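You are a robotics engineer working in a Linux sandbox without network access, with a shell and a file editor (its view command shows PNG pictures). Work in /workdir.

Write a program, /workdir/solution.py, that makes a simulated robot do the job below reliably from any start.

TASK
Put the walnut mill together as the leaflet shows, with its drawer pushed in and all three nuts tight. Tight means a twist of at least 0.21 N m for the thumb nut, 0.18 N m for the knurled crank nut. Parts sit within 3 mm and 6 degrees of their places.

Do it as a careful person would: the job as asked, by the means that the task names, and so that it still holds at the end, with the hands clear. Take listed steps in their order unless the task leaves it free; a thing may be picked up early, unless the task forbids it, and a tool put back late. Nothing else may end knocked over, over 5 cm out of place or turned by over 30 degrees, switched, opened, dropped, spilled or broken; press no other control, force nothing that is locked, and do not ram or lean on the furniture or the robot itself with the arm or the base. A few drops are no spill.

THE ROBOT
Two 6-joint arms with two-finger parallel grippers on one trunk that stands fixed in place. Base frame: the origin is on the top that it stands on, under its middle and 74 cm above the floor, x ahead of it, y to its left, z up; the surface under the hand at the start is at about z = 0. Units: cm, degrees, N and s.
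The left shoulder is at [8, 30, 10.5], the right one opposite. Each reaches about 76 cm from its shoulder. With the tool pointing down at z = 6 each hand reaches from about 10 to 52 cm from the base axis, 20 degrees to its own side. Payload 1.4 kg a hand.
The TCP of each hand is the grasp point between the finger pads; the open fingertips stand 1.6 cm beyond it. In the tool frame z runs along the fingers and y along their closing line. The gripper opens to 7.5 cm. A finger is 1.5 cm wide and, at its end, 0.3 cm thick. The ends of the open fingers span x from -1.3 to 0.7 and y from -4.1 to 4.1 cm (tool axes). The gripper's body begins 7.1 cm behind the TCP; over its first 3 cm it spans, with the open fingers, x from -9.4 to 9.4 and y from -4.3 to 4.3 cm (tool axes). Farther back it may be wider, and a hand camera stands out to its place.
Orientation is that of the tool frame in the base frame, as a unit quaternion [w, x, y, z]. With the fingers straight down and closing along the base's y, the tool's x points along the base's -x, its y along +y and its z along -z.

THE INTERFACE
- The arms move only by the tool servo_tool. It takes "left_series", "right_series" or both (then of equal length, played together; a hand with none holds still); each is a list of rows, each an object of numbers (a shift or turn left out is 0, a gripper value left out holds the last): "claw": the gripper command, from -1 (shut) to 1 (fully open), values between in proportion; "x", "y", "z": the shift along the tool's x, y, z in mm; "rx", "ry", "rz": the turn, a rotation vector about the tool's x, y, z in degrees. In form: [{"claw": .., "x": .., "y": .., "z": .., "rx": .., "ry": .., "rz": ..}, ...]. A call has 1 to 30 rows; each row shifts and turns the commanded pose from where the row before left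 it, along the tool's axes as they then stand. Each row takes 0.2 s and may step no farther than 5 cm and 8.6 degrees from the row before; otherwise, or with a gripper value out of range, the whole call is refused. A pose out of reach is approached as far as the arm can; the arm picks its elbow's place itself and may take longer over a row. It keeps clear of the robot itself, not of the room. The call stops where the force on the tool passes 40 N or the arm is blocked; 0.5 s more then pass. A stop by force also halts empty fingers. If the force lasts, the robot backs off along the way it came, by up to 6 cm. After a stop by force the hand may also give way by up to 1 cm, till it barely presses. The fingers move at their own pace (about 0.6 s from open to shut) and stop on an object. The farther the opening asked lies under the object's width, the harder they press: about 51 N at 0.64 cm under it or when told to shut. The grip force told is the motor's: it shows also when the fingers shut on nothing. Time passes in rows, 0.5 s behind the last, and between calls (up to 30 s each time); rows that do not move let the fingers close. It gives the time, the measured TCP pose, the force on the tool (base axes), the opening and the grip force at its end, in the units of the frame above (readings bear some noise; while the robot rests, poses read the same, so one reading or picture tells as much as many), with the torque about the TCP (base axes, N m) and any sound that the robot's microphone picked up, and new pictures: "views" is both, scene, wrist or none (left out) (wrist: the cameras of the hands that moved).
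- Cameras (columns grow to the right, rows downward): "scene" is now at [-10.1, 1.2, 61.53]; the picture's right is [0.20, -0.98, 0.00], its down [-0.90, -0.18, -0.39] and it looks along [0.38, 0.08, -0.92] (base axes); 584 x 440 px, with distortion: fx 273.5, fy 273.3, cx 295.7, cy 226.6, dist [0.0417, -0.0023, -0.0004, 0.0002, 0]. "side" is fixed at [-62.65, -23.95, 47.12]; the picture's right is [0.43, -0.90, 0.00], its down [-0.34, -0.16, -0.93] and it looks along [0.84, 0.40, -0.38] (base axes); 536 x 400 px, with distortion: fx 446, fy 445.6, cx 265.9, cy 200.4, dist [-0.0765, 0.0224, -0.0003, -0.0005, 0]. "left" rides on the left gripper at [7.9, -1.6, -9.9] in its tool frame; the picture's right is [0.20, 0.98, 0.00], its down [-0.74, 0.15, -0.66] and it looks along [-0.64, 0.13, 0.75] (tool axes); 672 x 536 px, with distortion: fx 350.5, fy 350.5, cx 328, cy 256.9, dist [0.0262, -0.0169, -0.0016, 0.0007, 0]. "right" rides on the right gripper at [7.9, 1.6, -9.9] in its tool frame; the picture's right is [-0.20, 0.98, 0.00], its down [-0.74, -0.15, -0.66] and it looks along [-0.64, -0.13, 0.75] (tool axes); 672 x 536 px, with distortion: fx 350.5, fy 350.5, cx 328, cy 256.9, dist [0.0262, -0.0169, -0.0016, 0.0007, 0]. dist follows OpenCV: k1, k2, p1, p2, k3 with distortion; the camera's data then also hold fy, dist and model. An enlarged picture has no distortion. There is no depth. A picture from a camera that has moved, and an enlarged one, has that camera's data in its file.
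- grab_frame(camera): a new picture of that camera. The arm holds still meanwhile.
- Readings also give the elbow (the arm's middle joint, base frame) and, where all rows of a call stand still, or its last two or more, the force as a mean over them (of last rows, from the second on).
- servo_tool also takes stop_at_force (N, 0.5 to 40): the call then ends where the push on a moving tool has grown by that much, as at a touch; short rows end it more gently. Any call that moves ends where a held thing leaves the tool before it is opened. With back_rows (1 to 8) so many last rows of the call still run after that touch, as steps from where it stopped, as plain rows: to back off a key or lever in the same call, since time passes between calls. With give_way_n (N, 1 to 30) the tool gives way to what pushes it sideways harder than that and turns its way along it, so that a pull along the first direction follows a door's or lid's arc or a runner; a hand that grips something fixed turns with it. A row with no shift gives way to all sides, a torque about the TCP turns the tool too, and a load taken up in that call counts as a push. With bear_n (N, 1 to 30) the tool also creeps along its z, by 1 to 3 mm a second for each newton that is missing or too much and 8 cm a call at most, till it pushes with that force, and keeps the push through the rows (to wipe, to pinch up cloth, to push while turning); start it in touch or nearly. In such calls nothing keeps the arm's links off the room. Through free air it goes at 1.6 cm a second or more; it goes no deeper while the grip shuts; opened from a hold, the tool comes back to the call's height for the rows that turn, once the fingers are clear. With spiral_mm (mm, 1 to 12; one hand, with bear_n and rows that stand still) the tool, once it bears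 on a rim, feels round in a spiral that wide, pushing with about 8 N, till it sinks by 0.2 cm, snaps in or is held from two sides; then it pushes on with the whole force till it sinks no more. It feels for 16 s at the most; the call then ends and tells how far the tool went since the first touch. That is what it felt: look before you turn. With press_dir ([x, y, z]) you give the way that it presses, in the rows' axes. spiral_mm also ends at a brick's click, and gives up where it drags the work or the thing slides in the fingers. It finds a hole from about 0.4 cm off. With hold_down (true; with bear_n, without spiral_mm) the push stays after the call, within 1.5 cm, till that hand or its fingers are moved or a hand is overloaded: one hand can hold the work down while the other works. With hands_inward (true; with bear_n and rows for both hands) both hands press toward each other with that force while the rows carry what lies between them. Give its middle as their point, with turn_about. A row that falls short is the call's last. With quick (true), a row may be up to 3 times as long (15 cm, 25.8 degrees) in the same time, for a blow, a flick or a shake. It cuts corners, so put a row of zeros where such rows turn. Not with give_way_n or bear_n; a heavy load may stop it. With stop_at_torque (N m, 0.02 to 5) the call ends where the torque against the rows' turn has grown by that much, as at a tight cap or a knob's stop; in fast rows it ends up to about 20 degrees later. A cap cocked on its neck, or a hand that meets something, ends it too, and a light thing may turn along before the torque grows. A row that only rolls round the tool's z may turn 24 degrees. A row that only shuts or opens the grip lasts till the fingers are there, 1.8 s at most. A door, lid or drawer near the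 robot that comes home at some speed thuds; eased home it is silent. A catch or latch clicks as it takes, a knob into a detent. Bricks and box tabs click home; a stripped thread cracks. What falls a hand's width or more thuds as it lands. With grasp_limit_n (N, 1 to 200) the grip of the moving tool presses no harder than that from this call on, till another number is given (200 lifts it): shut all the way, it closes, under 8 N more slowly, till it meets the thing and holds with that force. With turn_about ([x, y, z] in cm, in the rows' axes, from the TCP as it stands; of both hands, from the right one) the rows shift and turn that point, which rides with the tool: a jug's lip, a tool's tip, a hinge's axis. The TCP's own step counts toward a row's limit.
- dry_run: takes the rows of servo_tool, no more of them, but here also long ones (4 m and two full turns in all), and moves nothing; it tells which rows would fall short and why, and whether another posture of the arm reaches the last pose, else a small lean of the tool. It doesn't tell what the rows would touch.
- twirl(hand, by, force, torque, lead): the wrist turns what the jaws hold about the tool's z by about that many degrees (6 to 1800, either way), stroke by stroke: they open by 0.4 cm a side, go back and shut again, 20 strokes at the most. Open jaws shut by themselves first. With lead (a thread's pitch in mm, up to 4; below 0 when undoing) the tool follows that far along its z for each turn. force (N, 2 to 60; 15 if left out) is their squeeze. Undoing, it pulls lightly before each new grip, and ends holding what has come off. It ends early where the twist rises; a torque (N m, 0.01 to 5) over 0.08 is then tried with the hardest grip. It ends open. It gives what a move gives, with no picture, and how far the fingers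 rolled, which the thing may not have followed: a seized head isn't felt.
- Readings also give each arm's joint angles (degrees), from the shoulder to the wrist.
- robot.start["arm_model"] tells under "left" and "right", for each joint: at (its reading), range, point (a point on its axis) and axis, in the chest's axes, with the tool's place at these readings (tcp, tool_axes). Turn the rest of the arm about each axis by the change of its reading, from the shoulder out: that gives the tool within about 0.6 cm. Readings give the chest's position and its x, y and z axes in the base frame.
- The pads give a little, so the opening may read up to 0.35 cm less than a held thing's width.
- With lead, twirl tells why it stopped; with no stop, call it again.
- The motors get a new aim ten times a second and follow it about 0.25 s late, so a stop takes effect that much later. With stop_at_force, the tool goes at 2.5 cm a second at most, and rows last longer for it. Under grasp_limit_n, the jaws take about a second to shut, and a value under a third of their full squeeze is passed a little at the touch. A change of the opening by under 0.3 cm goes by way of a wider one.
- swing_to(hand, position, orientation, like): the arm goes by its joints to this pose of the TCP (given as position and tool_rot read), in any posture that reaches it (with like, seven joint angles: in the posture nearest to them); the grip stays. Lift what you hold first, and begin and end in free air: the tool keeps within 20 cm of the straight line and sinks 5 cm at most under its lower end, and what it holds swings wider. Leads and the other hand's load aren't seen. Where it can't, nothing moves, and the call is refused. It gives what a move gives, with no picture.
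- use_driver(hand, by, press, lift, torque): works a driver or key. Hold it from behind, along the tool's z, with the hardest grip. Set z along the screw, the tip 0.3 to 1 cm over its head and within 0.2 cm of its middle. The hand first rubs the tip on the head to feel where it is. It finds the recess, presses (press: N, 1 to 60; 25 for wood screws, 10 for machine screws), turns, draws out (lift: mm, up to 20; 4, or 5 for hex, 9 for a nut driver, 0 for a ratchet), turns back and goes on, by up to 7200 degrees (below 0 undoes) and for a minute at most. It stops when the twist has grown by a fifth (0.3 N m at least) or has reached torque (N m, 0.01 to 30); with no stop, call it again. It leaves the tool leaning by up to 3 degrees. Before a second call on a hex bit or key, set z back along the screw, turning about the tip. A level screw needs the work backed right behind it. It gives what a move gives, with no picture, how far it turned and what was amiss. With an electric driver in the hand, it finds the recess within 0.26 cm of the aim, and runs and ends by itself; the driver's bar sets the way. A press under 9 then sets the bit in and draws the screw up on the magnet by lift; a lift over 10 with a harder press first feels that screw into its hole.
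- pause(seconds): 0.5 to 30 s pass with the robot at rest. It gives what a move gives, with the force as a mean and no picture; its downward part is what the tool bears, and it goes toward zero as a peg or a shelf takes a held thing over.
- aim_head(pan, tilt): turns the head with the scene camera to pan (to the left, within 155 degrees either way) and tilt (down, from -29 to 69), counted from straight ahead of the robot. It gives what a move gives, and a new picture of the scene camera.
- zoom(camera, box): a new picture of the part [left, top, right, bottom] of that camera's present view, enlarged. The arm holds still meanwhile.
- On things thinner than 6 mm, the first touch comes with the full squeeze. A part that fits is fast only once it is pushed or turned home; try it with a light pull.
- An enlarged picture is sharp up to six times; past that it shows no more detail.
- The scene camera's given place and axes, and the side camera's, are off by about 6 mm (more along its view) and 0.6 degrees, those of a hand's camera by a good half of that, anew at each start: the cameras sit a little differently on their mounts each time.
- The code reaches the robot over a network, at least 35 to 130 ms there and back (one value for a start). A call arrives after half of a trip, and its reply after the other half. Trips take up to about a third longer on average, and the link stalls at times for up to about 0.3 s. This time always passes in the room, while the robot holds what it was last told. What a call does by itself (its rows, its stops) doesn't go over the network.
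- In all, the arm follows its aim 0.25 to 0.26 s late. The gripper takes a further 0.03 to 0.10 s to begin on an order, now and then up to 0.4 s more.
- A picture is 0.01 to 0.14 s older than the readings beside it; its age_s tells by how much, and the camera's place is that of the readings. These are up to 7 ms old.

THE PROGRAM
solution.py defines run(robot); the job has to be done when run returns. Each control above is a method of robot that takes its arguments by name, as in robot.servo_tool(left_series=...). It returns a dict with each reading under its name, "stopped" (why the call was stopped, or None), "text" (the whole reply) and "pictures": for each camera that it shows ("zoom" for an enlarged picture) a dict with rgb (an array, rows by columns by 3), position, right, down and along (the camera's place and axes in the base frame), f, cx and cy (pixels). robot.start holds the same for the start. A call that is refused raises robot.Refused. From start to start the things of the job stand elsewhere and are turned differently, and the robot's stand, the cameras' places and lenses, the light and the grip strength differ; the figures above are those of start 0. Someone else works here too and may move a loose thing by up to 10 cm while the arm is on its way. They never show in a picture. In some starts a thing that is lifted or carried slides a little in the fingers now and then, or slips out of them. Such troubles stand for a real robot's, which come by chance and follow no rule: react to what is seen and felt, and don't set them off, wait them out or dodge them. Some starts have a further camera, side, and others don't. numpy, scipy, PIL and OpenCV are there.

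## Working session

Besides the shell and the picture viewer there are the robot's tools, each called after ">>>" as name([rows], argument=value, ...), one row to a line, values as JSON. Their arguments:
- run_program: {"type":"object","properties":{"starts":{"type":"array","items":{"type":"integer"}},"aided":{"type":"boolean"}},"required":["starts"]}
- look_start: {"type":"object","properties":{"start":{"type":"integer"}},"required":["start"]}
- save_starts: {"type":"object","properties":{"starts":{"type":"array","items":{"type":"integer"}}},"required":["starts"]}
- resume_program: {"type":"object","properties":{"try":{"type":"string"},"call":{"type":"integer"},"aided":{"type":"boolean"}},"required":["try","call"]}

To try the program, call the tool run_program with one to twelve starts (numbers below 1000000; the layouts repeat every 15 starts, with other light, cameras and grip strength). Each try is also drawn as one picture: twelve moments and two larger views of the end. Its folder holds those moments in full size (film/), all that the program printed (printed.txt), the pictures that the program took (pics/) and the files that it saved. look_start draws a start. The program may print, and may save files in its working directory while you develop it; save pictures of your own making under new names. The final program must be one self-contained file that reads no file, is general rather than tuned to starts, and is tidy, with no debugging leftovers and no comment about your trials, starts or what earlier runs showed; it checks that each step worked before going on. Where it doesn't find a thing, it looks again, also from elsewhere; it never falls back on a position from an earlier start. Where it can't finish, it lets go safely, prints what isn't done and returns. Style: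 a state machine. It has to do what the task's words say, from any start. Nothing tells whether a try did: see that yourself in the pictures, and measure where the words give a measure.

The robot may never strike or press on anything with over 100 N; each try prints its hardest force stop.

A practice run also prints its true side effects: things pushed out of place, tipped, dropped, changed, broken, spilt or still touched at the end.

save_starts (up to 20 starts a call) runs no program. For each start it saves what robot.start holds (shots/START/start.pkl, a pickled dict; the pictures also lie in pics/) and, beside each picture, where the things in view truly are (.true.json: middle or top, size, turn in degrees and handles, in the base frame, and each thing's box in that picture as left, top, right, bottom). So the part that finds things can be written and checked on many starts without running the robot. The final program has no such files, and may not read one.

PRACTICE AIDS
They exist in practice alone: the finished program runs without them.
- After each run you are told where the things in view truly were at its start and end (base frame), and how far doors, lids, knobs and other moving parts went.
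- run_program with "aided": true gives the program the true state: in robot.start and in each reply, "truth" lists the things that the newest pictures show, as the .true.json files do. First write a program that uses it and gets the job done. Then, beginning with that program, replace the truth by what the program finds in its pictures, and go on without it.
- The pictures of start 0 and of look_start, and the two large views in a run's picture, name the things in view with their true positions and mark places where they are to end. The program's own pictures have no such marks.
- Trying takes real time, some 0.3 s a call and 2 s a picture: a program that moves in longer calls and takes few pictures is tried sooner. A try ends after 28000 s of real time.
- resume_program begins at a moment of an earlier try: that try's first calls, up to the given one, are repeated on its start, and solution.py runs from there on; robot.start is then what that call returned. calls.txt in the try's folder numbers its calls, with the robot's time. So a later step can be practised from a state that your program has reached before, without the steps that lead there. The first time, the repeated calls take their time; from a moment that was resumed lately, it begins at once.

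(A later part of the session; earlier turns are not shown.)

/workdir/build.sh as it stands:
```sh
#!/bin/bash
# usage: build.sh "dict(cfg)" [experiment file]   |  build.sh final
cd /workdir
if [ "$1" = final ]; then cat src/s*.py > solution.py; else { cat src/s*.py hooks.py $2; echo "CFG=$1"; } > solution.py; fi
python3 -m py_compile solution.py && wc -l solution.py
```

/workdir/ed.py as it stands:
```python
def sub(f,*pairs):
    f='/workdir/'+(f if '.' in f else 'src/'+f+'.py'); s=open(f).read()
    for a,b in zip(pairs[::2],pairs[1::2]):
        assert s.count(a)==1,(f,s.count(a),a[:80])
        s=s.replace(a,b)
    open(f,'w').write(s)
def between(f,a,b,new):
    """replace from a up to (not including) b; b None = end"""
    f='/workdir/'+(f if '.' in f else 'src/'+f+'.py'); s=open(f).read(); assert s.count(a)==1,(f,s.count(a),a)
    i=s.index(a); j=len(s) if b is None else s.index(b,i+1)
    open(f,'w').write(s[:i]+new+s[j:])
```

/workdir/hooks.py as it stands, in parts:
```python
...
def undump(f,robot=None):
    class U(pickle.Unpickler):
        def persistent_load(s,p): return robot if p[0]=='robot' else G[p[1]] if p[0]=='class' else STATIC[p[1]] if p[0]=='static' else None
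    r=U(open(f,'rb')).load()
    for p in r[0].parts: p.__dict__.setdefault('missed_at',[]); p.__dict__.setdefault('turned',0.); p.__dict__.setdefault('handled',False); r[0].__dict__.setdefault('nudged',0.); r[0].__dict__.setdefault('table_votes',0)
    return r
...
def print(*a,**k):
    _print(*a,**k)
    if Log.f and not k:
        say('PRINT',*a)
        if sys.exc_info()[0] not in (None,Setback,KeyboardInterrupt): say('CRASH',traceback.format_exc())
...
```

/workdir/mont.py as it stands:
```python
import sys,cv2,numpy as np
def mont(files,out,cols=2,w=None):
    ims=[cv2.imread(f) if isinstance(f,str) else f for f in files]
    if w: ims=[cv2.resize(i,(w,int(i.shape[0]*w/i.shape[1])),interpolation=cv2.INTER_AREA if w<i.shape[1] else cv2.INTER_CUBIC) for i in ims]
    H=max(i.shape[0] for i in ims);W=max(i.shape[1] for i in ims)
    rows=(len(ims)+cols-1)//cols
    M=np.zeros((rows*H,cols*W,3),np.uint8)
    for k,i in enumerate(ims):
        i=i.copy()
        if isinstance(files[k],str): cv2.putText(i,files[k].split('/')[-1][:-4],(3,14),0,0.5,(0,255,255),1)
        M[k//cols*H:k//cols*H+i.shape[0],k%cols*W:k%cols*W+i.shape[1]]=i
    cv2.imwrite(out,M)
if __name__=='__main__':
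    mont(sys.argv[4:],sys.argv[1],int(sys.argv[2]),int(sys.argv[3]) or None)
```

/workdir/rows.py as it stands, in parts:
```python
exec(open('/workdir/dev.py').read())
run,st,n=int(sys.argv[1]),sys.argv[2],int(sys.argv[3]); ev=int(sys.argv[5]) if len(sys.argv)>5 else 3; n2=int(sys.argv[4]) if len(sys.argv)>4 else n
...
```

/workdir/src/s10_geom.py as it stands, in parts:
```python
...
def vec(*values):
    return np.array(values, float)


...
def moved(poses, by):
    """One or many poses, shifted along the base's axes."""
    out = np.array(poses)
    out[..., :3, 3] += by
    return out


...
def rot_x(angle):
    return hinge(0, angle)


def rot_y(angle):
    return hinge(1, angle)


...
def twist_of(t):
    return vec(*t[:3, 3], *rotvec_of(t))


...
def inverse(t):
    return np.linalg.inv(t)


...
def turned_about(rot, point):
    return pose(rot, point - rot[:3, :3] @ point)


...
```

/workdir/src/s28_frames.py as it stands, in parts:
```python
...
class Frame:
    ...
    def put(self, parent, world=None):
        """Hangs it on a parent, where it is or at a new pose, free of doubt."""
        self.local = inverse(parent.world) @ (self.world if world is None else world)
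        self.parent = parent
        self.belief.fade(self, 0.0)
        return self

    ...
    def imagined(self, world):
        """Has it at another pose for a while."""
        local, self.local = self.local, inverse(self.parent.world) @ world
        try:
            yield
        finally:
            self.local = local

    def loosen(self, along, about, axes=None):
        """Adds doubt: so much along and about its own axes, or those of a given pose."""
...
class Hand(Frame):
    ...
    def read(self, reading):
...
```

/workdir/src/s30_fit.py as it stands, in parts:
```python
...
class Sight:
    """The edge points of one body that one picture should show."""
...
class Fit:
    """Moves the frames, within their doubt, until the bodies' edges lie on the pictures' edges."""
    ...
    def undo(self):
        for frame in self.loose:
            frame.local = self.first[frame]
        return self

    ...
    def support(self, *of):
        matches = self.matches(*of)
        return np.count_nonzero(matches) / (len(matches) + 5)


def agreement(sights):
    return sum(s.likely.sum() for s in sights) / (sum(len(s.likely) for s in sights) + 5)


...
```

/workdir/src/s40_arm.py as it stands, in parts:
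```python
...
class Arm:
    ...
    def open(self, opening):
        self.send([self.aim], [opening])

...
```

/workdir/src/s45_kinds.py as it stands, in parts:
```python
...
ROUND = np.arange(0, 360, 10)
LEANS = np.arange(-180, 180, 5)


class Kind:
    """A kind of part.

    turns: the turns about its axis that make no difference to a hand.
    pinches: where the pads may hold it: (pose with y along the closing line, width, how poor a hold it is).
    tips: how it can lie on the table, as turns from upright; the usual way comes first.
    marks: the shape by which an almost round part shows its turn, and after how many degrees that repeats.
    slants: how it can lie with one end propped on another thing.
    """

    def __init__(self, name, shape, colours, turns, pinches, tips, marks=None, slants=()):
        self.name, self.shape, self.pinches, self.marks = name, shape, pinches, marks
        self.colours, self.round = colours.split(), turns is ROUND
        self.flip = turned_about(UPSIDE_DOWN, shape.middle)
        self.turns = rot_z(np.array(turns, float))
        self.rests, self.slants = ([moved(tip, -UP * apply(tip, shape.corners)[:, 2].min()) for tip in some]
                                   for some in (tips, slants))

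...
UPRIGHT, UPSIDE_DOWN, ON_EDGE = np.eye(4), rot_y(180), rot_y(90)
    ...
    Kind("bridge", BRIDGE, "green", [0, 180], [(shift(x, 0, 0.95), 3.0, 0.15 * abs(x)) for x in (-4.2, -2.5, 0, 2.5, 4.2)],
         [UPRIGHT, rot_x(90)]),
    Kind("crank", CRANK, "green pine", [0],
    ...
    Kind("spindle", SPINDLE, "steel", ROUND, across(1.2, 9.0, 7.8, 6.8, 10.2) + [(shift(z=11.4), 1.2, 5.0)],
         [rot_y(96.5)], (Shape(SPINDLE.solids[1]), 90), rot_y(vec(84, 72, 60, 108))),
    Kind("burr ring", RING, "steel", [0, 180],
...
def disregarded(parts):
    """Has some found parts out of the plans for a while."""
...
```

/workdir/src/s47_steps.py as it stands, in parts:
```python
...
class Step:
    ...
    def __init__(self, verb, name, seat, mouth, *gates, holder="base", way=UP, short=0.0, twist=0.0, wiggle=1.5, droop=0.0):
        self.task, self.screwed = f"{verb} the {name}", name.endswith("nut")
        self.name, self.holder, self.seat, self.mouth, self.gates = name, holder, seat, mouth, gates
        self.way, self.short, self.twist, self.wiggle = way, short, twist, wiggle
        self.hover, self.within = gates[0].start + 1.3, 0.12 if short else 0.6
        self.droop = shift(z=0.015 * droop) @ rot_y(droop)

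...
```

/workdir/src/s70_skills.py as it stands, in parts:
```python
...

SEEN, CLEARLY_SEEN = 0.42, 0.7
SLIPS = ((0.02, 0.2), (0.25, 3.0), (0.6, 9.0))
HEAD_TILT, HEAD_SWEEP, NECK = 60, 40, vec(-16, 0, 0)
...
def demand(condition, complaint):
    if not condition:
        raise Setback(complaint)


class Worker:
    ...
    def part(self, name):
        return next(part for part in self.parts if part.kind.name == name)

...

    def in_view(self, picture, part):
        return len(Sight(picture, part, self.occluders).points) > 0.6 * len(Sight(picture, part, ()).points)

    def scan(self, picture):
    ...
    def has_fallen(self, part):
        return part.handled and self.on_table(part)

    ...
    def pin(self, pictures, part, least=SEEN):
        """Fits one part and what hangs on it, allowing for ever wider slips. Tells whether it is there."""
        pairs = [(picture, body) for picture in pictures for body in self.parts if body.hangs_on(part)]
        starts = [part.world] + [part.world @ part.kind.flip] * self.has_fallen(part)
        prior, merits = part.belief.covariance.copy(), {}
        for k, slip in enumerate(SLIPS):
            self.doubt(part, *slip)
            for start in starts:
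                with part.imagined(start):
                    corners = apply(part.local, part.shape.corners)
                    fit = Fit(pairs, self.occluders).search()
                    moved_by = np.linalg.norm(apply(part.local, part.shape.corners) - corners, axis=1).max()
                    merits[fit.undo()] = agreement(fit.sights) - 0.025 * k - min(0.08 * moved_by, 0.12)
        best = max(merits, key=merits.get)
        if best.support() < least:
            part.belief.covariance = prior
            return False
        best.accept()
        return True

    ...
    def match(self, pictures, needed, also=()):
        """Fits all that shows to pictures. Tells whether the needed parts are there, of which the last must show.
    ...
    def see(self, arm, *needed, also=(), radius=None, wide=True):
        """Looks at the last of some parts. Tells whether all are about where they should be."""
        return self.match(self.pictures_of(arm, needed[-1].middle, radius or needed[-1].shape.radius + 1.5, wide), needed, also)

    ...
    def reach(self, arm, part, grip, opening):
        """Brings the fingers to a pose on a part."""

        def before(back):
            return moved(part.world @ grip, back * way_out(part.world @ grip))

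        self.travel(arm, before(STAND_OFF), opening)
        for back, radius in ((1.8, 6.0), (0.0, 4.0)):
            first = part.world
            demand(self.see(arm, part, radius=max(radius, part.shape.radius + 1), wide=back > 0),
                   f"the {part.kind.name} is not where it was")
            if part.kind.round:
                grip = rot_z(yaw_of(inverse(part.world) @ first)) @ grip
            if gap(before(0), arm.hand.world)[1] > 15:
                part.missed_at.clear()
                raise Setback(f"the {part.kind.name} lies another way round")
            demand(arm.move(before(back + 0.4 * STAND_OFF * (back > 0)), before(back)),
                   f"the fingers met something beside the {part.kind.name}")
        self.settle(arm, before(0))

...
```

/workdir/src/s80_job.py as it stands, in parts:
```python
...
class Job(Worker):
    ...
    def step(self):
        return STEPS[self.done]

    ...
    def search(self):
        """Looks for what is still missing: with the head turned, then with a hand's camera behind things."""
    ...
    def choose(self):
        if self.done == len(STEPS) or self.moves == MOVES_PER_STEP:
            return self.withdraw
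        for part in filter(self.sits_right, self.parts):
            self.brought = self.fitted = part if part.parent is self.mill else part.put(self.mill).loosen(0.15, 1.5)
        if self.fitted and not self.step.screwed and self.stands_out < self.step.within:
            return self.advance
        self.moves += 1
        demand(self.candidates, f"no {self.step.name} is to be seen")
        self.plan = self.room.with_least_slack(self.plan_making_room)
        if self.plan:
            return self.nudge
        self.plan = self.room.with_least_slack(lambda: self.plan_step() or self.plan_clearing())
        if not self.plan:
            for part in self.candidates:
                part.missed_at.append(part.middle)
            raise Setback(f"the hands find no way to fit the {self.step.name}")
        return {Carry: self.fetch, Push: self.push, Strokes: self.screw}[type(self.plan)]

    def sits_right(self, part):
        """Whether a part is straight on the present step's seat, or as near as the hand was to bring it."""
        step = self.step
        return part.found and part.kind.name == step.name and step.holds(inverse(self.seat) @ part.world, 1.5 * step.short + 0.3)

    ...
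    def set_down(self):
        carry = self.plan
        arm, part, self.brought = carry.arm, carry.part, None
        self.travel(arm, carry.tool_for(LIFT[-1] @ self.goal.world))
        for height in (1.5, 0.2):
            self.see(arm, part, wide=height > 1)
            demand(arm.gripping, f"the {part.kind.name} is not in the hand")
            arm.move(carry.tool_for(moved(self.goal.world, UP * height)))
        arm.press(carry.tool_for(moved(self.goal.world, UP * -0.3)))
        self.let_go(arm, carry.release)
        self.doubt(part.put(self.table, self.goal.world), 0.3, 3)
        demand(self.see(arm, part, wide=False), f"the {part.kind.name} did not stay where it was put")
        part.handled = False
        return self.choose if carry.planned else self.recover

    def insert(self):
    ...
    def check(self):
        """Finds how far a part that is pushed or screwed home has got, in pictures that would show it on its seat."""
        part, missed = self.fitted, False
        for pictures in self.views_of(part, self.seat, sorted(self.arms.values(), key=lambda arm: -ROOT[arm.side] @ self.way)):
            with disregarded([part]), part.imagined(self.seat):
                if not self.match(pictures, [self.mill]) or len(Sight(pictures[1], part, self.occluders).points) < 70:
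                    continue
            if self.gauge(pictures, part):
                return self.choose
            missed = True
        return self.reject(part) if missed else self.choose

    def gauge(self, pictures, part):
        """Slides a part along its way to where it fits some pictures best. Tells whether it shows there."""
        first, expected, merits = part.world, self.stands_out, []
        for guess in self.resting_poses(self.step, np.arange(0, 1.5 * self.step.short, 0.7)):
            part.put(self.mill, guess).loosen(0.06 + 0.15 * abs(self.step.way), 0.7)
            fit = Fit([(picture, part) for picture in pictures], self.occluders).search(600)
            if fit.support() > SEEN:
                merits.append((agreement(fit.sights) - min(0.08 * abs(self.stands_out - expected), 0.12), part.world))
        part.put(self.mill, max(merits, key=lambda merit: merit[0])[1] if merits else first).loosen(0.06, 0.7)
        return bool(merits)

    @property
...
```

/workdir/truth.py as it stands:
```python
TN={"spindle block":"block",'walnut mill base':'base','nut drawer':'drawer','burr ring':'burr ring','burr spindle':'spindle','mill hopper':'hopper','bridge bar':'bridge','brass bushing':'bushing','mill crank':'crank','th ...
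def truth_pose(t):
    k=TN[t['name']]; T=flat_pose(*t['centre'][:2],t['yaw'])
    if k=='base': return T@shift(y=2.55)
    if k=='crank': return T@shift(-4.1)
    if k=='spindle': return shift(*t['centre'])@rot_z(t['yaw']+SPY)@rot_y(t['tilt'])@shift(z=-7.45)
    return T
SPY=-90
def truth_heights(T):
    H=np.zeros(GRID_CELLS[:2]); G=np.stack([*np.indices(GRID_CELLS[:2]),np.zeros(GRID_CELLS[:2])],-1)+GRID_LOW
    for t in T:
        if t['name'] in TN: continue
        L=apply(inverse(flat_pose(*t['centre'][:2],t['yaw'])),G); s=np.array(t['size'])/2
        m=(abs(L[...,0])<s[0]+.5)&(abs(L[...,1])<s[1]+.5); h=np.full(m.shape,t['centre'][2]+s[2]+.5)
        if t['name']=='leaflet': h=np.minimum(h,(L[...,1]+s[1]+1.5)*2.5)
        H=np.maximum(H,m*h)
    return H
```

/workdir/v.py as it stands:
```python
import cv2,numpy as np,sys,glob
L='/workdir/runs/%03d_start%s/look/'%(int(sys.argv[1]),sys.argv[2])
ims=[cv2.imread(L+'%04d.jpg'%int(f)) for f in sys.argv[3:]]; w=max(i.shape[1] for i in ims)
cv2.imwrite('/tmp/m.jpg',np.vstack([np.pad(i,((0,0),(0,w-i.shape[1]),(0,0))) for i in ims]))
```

View /tmp/m.jpg

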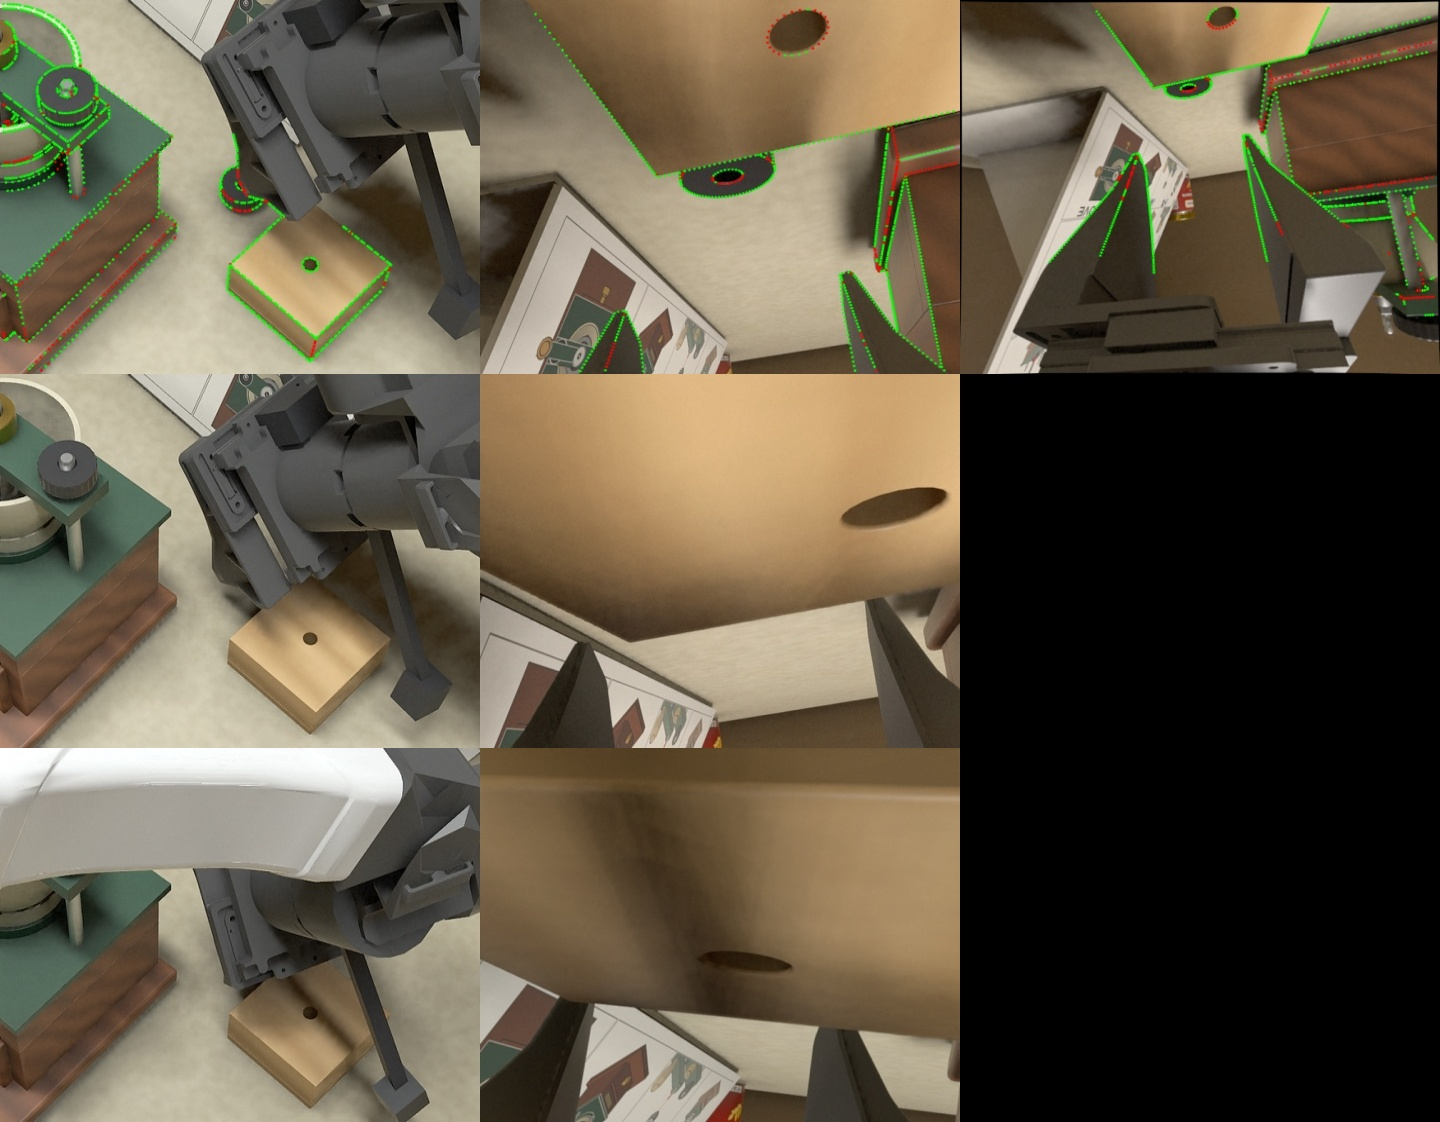

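```bash
cd /workdir && cat > /tmp/e.py <<'EOF'
from ed import *
sub('s45_kinds','''LEANS = np.arange(-180, 180, 5)
''','''LEANS = np.arange(-180, 180, 5)
SEEN, CLEARLY_SEEN = 0.42, 0.7
''','''    slants: how it can lie with one end propped on another thing.
''','''    slants: how it can lie with one end propped on another thing.
    seen: the share of its edges that a picture must show; a long part shows many even when it has slid lengthwise.
''','marks=None, slants=()):','marks=None, slants=(), seen=SEEN):',
'self.name, self.shape, self.pinches, self.marks = name, shape, pinches, marks','self.name, self.shape, self.pinches, self.marks, self.seen = name, shape, pinches, marks, seen',
'        self.flip = turned_about(UPSIDE_DOWN, shape.middle)\n','        self.flips = [turned_about(tip, shape.middle) for tip in tips if tip is UPSIDE_DOWN]\n',
'[UPRIGHT, rot_x(90)]),','[UPRIGHT, rot_x(90)], seen=0.6),',
'rot_y(vec(84, 72, 60, 108))),','rot_y(vec(84, 72, 60, 108)), seen=0.47),')
sub('s70_skills','SEEN, CLEARLY_SEEN = 0.42, 0.7\n','',
'''    def in_view(self, picture, part):
        return len(Sight(picture, part, self.occluders).points) > 0.6 * len(Sight(picture, part, ()).points)
''','''    def points_in_view(self, picture, part):
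        return len(Sight(picture, part, self.occluders).points)

    def in_view(self, picture, part):
        return self.points_in_view(picture, part) > 0.6 * len(Sight(picture, part, ()).points)
''','[part.world @ part.kind.flip] * self.has_fallen(part)','[part.world @ flip for flip in part.kind.flips if self.has_fallen(part)]',
'if best.support() < least:','if best.support() < max(least, part.kind.seen):',
'''            first = part.world
            demand(self.see(arm, part, radius=max(radius, part.shape.radius + 1), wide=back > 0),
''','''            first, hidden = part.world, back == 0 and self.points_in_view(arm.camera.view, part) < 25
            demand(self.see(arm, part, radius=max(radius, part.shape.radius + 1), wide=back > 0) or hidden,
''')
sub('s80_job','len(Sight(pictures[1], part, self.occluders).points) < 70','self.points_in_view(pictures[1], part) < 70',
'''        demand(self.see(arm, part, wide=False), f"the {part.kind.name} did not stay where it was put")
        part.handled = False
''','''        part.handled = False
        demand(self.see(arm, part, wide=False), f"the {part.kind.name} did not stay where it was put")
''')
EOF
PYTHONPATH=. python3 /tmp/e.py; cat > /tmp/a.py <<'EOF'
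exec(open('/workdir/dev.py').read())
import glob
for D in sorted(glob.glob('runs/03[67]_start*/')):
    for f in sorted(glob.glob(D+'ck/*_check.pkl')):
        n=int(f.split('/')[-1][:4]); s0=undump(f)[0]; h0=s0.stands_out
        nxt=min([int(g.split('/')[-1][:4]) for g in glob.glob(D+'ck/*.pkl') if int(g.split('/')[-1][:4])>n],default=9999)
        for g in [g for g in sorted(glob.glob(D+'look/????.pkl')) if n<int(g[-8:-4])<=nxt]:
            s,P,*_=undump(g); d=s.fitted=s.part('drawer')
            if s.step.name!='drawer': continue
            d.put(s.mill,moved(s.seat,h0*s.way))
            with disregarded([d]), d.imagined(s.seat): ok=s.match(P,[s.mill]); k=s.points_in_view(P[1],d)
            r=s.gauge(P,d)
            print(D[5:-1],g[-8:-4],s.watcher and s.watcher.side,[p.camera.name for p in P],ok,k,f'{h0:.2f}',r,(inverse(s.seat)@d.world)[:3,3],s.sits_right(d),flush=True)
for n in (757,784,811,839,754):
    s,P,need,*_=undump(f'runs/037_start90/look/{n:04d}.pkl'); print(n,s.points_in_view(P[1].camera.view,need[-1]))
EOF
timeout 550 python3 /tmp/a.py
```

```text
036_start66 0200 None ['scene', 'left', 'left'] True 162 0.00 True [ 0.06 -0.14  0.1 ] True
036_start66 0805 None ['scene', 'left', 'left'] True 143 0.00 True [0.06 0.09 0.04] True
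036_start69 0771 None ['scene', 'right', 'right'] True 0 12.84 True [0.05 0.43 0.18] False
036_start69 0776 None ['scene', 'left', 'left'] True 0 12.84 True [ 0.   -0.26 -0.01] True
036_start69 0778 None ['scene', 'right'] True 0 12.84 True [ 0.01 -0.25 -0.01] True
036_start69 0882 None ['scene', 'right', 'right'] True 167 0.00 True [0.04 0.09 0.09] True
036_start75 0134 None ['scene', 'left', 'left'] False 173 0.00 True [-0.27  0.26  0.13] True
036_start75 0154 None ['scene', 'left', 'left'] True 146 0.00 True [ 0.11 -0.02  0.01] True
037_start100 0193 None ['scene', 'right', 'right'] True 170 0.00 True [ 0.05 -0.06  0.06] True
037_start100 1103 None ['scene', 'right', 'right'] True 183 0.02 True [-0.01  0.01  0.08] True
037_start90 0180 None ['scene', 'left', 'left'] True 149 0.00 True [-0.12  0.03  0.12] True
037_start90 1366 None ['scene', 'left', 'left'] True 150 0.00 True [-0.04  0.07  0.12] True
037_start91 0127 None ['scene', 'right', 'right'] True 184 0.00 True [-0.01  0.04 -0.  ] True
037_start91 0132 None ['scene', 'left', 'left'] True 209 0.00 True [-0.02 -0.05  0.07] True
037_start91 1051 None ['scene', 'right', 'right'] True 127 0.01 True [-0.01  0.02  0.  ] True
037_start91 1056 None ['scene', 'left', 'left'] True 43 0.01 True [-0.04  0.06  0.03] True
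037_start91 1058 None ['scene', 'right'] True 0 0.01 True [-0.02 -2.65 -0.01] True
037_start92 0134 None ['scene', 'right', 'right'] True 160 0.04 True [-0.07  0.03  0.05] True
037_start92 1062 None ['scene', 'right', 'right'] True 146 0.00 True [-0.11  0.01  0.11] True
037_start93 0205 None ['scene', 'left', 'left'] True 152 0.00 True [-0.03  0.    0.03] True
037_start93 0210 None ['scene', 'right', 'right'] True 0 0.00 True [ 0.05 -0.49  0.01] True
037_start93 0212 None ['scene', 'left'] True 0 0.00 True [-0.09 -2.54  0.02] True
037_start94 0209 None ['scene', 'right', 'right'] True 158 0.00 True [-0.11  0.08 -0.02] True
037_start94 1136 None ['scene', 'right', 'right'] True 170 0.00 True [-0.11  0.05 -0.03] True
037_start95 0121 None ['scene', 'left', 'left'] True 186 0.03 True [-0.21  0.15  0.05] True
037_start95 1231 None ['scene', 'left', 'left'] True 154 0.00 True [-0.25  0.24  0.06] True
037_start99 0126 None ['scene', 'right', 'right'] True 185 0.20 True [ 0.02 -0.02  0.04] True
037_start99 0962 None ['scene', 'right', 'right'] True 189 0.00 True [0.04 0.06 0.05] True
757 0
784 0
811 0
839 135
754 56
```

```bash
cd /workdir && cat > /tmp/a.py <<'EOF'
exec(open('/workdir/dev.py').read())
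for rep in range(4):
    s,P,*_=undump('runs/036_start75/look/0134.pkl'); d=s.fitted=s.part('drawer'); print('was',(inverse(s.seat)@d.world)[:3,3])
    d.put(s.mill,s.seat); m0=s.mill.world
    with disregarded([d]), d.imagined(s.seat): ok=s.match(P,[s.mill])
    print(ok,twist_of(inverse(m0)@s.mill.world))
    o=''
    for h in np.arange(0,9.7,.7):
        d.put(s.mill,moved(s.seat,h*s.way)).loosen(0.06+0.15*abs(s.step.way),0.7)
        F=Fit([(p,d) for p in P],s.occluders).search(600); so=s.stands_out; F.undo()
        o+=f' {100*agreement(F.sights):2.0f}/{100*F.support():2.0f}@{so:.1f}'
    print(o)
EOF
timeout 550 python3 /tmp/a.py; python3 v.py 36 75 134
```

```text
was [-0.   -6.45  0.  ]
False [ 0. -0.  0.  0.  0.  0.]
 46/55@0.0 27/35@0.5 16/20@1.2 19/24@2.1 22/28@2.4 21/25@4.3 20/25@4.9 28/35@5.5 49/62@6.3 50/63@6.4 48/60@6.4 48/60@6.5 29/39@8.2 26/31@8.7
was [-0.   -6.45  0.  ]
False [ 0. -0.  0.  0.  0.  0.]
 38/47@0.0 28/35@0.5 16/20@1.3 19/24@1.5 21/25@2.5 20/24@4.3 25/31@5.2 29/35@5.6 50/63@6.3 49/63@6.4 48/62@6.4 28/38@8.0 27/36@8.2 26/31@8.6
was [-0.   -6.45  0.  ]
False [0. 0. 0. 0. 0. 0.]
 45/54@0.0 23/31@0.9 16/20@1.5 17/22@1.4 21/27@2.5 22/26@4.3 22/29@5.3 29/35@5.7 49/62@6.3 48/61@6.4 48/60@6.5 26/35@7.6 26/36@8.1 25/30@9.2
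was [-0.   -6.45  0.  ]
False [ 0. -0.  0.  0.  0.  0.]
 41/51@0.0 36/42@0.3 16/20@1.3 19/24@2.2 22/27@2.3 21/26@4.3 19/24@5.1 29/35@5.6 50/63@6.3 50/62@6.4 48/61@6.4 23/31@7.7 29/40@8.2 26/31@8.7
```

View /tmp/m.jpg

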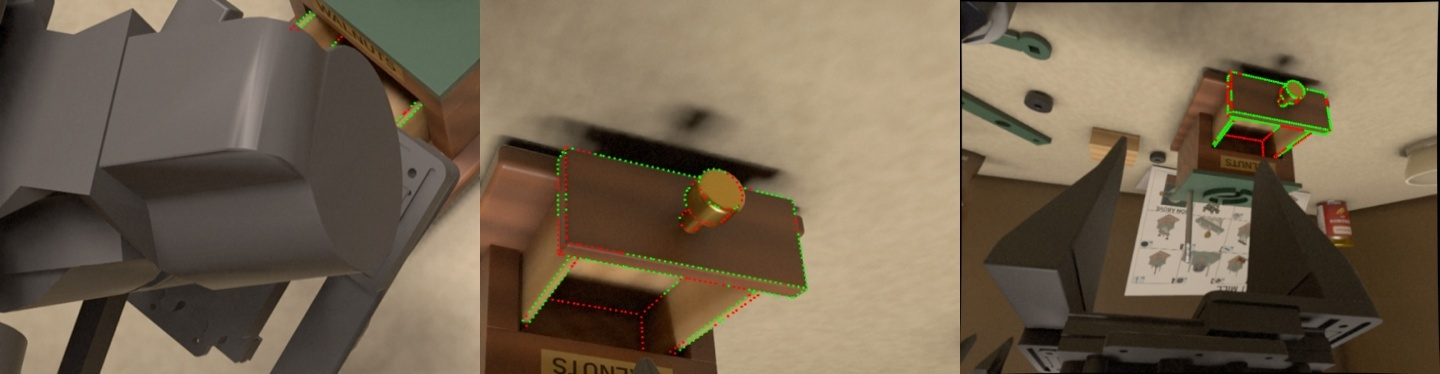

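```bash
cd /workdir && cat > /tmp/e.py <<'EOF'
from ed import *
sub('s80_job','''                if not self.match(pictures, [self.mill]) or self.points_in_view(pictures[1], part) < 70:
                    continue
''','''                if self.points_in_view(pictures[1], part) < 70:
                    continue
                self.match(pictures, [self.mill])
''','''            fit = Fit([(picture, part) for picture in pictures], self.occluders).search(600)
            if fit.support() > SEEN:
                merits.append((agreement(fit.sights) - min(0.08 * abs(self.stands_out - expected), 0.12), part.world))
        part.put(self.mill, max(merits, key=lambda merit: merit[0])[1] if merits else first).loosen(0.06, 0.7)
        return bool(merits)
''','''            fit = Fit(list(product(pictures, (self.mill, part))), self.occluders).search(600)
            merit = fit.support(part) - min(0.08 * abs(self.stands_out - expected), 0.1)
            if merit > most:
                most, best = merit, part.local
            fit.undo()
        part.put(self.mill, self.mill.world @ best).loosen(0.06, 0.7)
        return most > SEEN
''','first, expected, merits = part.world, self.stands_out, []','most, best, expected = SEEN, part.local, self.stands_out')
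EOF
PYTHONPATH=. python3 /tmp/e.py; cat > /tmp/a.py <<'EOF'
exec(open('/workdir/dev.py').read())
import glob
for D in sorted(glob.glob('runs/03[67]_start*/')):
    for f in sorted(glob.glob(D+'ck/*_check.pkl')):
        n=int(f.split('/')[-1][:4]); s0=undump(f)[0]; h0=s0.stands_out
        nxt=min([int(g.split('/')[-1][:4]) for g in glob.glob(D+'ck/*.pkl') if int(g.split('/')[-1][:4])>n],default=9999)
        for g in [g for g in sorted(glob.glob(D+'look/????.pkl')) if n<int(g[-8:-4])<=nxt]:
          o=''
          for h in (h0,3):
            s,P,*_=undump(g); d=s.fitted=s.part('drawer')
            d.put(s.mill,moved(s.seat,h*s.way)); t0=time.time()
            with disregarded([d]), d.imagined(s.seat):
                k=s.points_in_view(P[1],d)
                if k<70: continue
                ok=s.match(P,[s.mill])
            r=s.gauge(P,d); o+=f' | {ok} {h:.2f} {r} {(inverse(s.seat)@d.world)[:3,3]} {s.sits_right(d)} {time.time()-t0:.0f}s'
          print(D[5:-1],g[-8:-4],k,o,flush=True)
EOF
timeout 570 python3 /tmp/a.py
```

```text
036_start66 0200 165  | True 0.00 True [0.04 0.04 0.09] True 3s | True 3.00 True [0.04 0.04 0.1 ] True 3s
036_start66 0805 143  | True 0.00 True [0.06 0.08 0.05] True 3s | True 3.00 True [0.06 0.01 0.02] True 3s
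036_start69 0771 0 
036_start69 0776 0 
036_start69 0778 0 
036_start69 0882 166  | True 0.00 True [0.05 0.11 0.09] True 4s | True 3.00 True [0.03 0.08 0.12] True 5s
036_start75 0134 175  | False 0.00 True [ 0.02 -6.44  0.05] True 4s | False 3.00 True [ 0.02 -6.44  0.05] True 4s
036_start75 0154 148  | True 0.00 True [0.08 0.03 0.12] True 4s | True 3.00 True [0.08 0.03 0.12] True 4s
037_start100 0193 173  | True 0.00 True [ 0.04 -0.05  0.06] True 4s | True 3.00 True [ 0.04 -0.05  0.06] True 4s
037_start100 1103 179  | True 0.02 True [0.01 0.   0.06] True 4s | True 3.00 True [0.06 0.02 0.09] True 3s
037_start90 0180 150  | True 0.00 True [-0.12  0.03  0.13] True 3s | True 3.00 True [-0.13  0.03  0.13] True 3s
037_start90 1366 151  | True 0.00 True [-0.05  0.06  0.12] True 4s | True 3.00 True [-0.04  0.07  0.12] True 4s
037_start91 0127 175  | True 0.00 True [-0.01  0.05  0.  ] True 3s | True 3.00 True [-0.01  0.05 -0.  ] True 3s
037_start91 0132 208  | True 0.00 True [-0.02 -0.05  0.08] True 4s | True 3.00 True [-0.03 -0.05  0.07] True 3s
037_start91 1051 124  | True 0.01 True [-0.02  0.02 -0.01] True 4s | True 3.00 True [-0.01  0.03  0.01] True 4s
037_start91 1056 43 
037_start91 1058 0 
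037_start92 0134 160  | True 0.04 True [-0.07  0.03  0.05] True 3s | True 3.00 True [-0.07  0.03  0.05] True 4s
037_start92 1062 144  | True 0.00 True [-0.08  0.02  0.03] True 4s | True 3.00 True [-0.08  0.02  0.03] True 4s
037_start93 0205 151  | True 0.00 True [-0.03  0.03  0.04] True 4s | True 3.00 True [-0.04  0.04  0.03] True 4s
037_start93 0210 0 
037_start93 0212 0 
037_start94 0209 175  | True 0.00 True [-0.13  0.04 -0.05] True 4s | True 3.00 True [-0.16  0.03 -0.02] True 4s
037_start94 1136 173  | True 0.00 True [-0.11  0.06 -0.04] True 4s | True 3.00 True [-0.12  0.06 -0.03] True 5s
037_start95 0121 188  | True 0.03 True [-0.23  0.16  0.04] True 3s | True 3.00 True [-0.22  0.16  0.05] True 4s
037_start95 1231 154  | True 0.00 True [-0.26  0.24  0.05] True 4s | True 3.00 True [-0.14  0.15  0.17] True 4s
037_start99 0126 184  | True 0.20 True [ 0.02 -0.01  0.04] True 3s | True 3.00 True [ 0.02 -0.    0.04] True 3s
037_start99 0962 190  | True 0.00 True [0.04 0.07 0.05] True 4s | True 3.00 True [0.05 0.07 0.05] True 4s
```

```bash
cd /workdir && cat > /tmp/e.py <<'EOF'
from ed import *
sub('s80_job','self.stands_out < self.step.within:','self.stands_out < self.step.within + 0.015 * self.moves:')
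sub('s47_steps','0.12 if short else 0.6','0.14 if short else 0.6')
EOF
PYTHONPATH=. python3 /tmp/e.py; rm -rf bak/src_o; cp -r src bak/src_o; rm -rf runs/03[0-5]_*; ./build.sh "dict(until='s.setbacks>=7 or time.time()-t0>5400')"; awk 'length>130{print FILENAME": "FNR" "length}' src/*.py
```

```text
3007 solution.py
```

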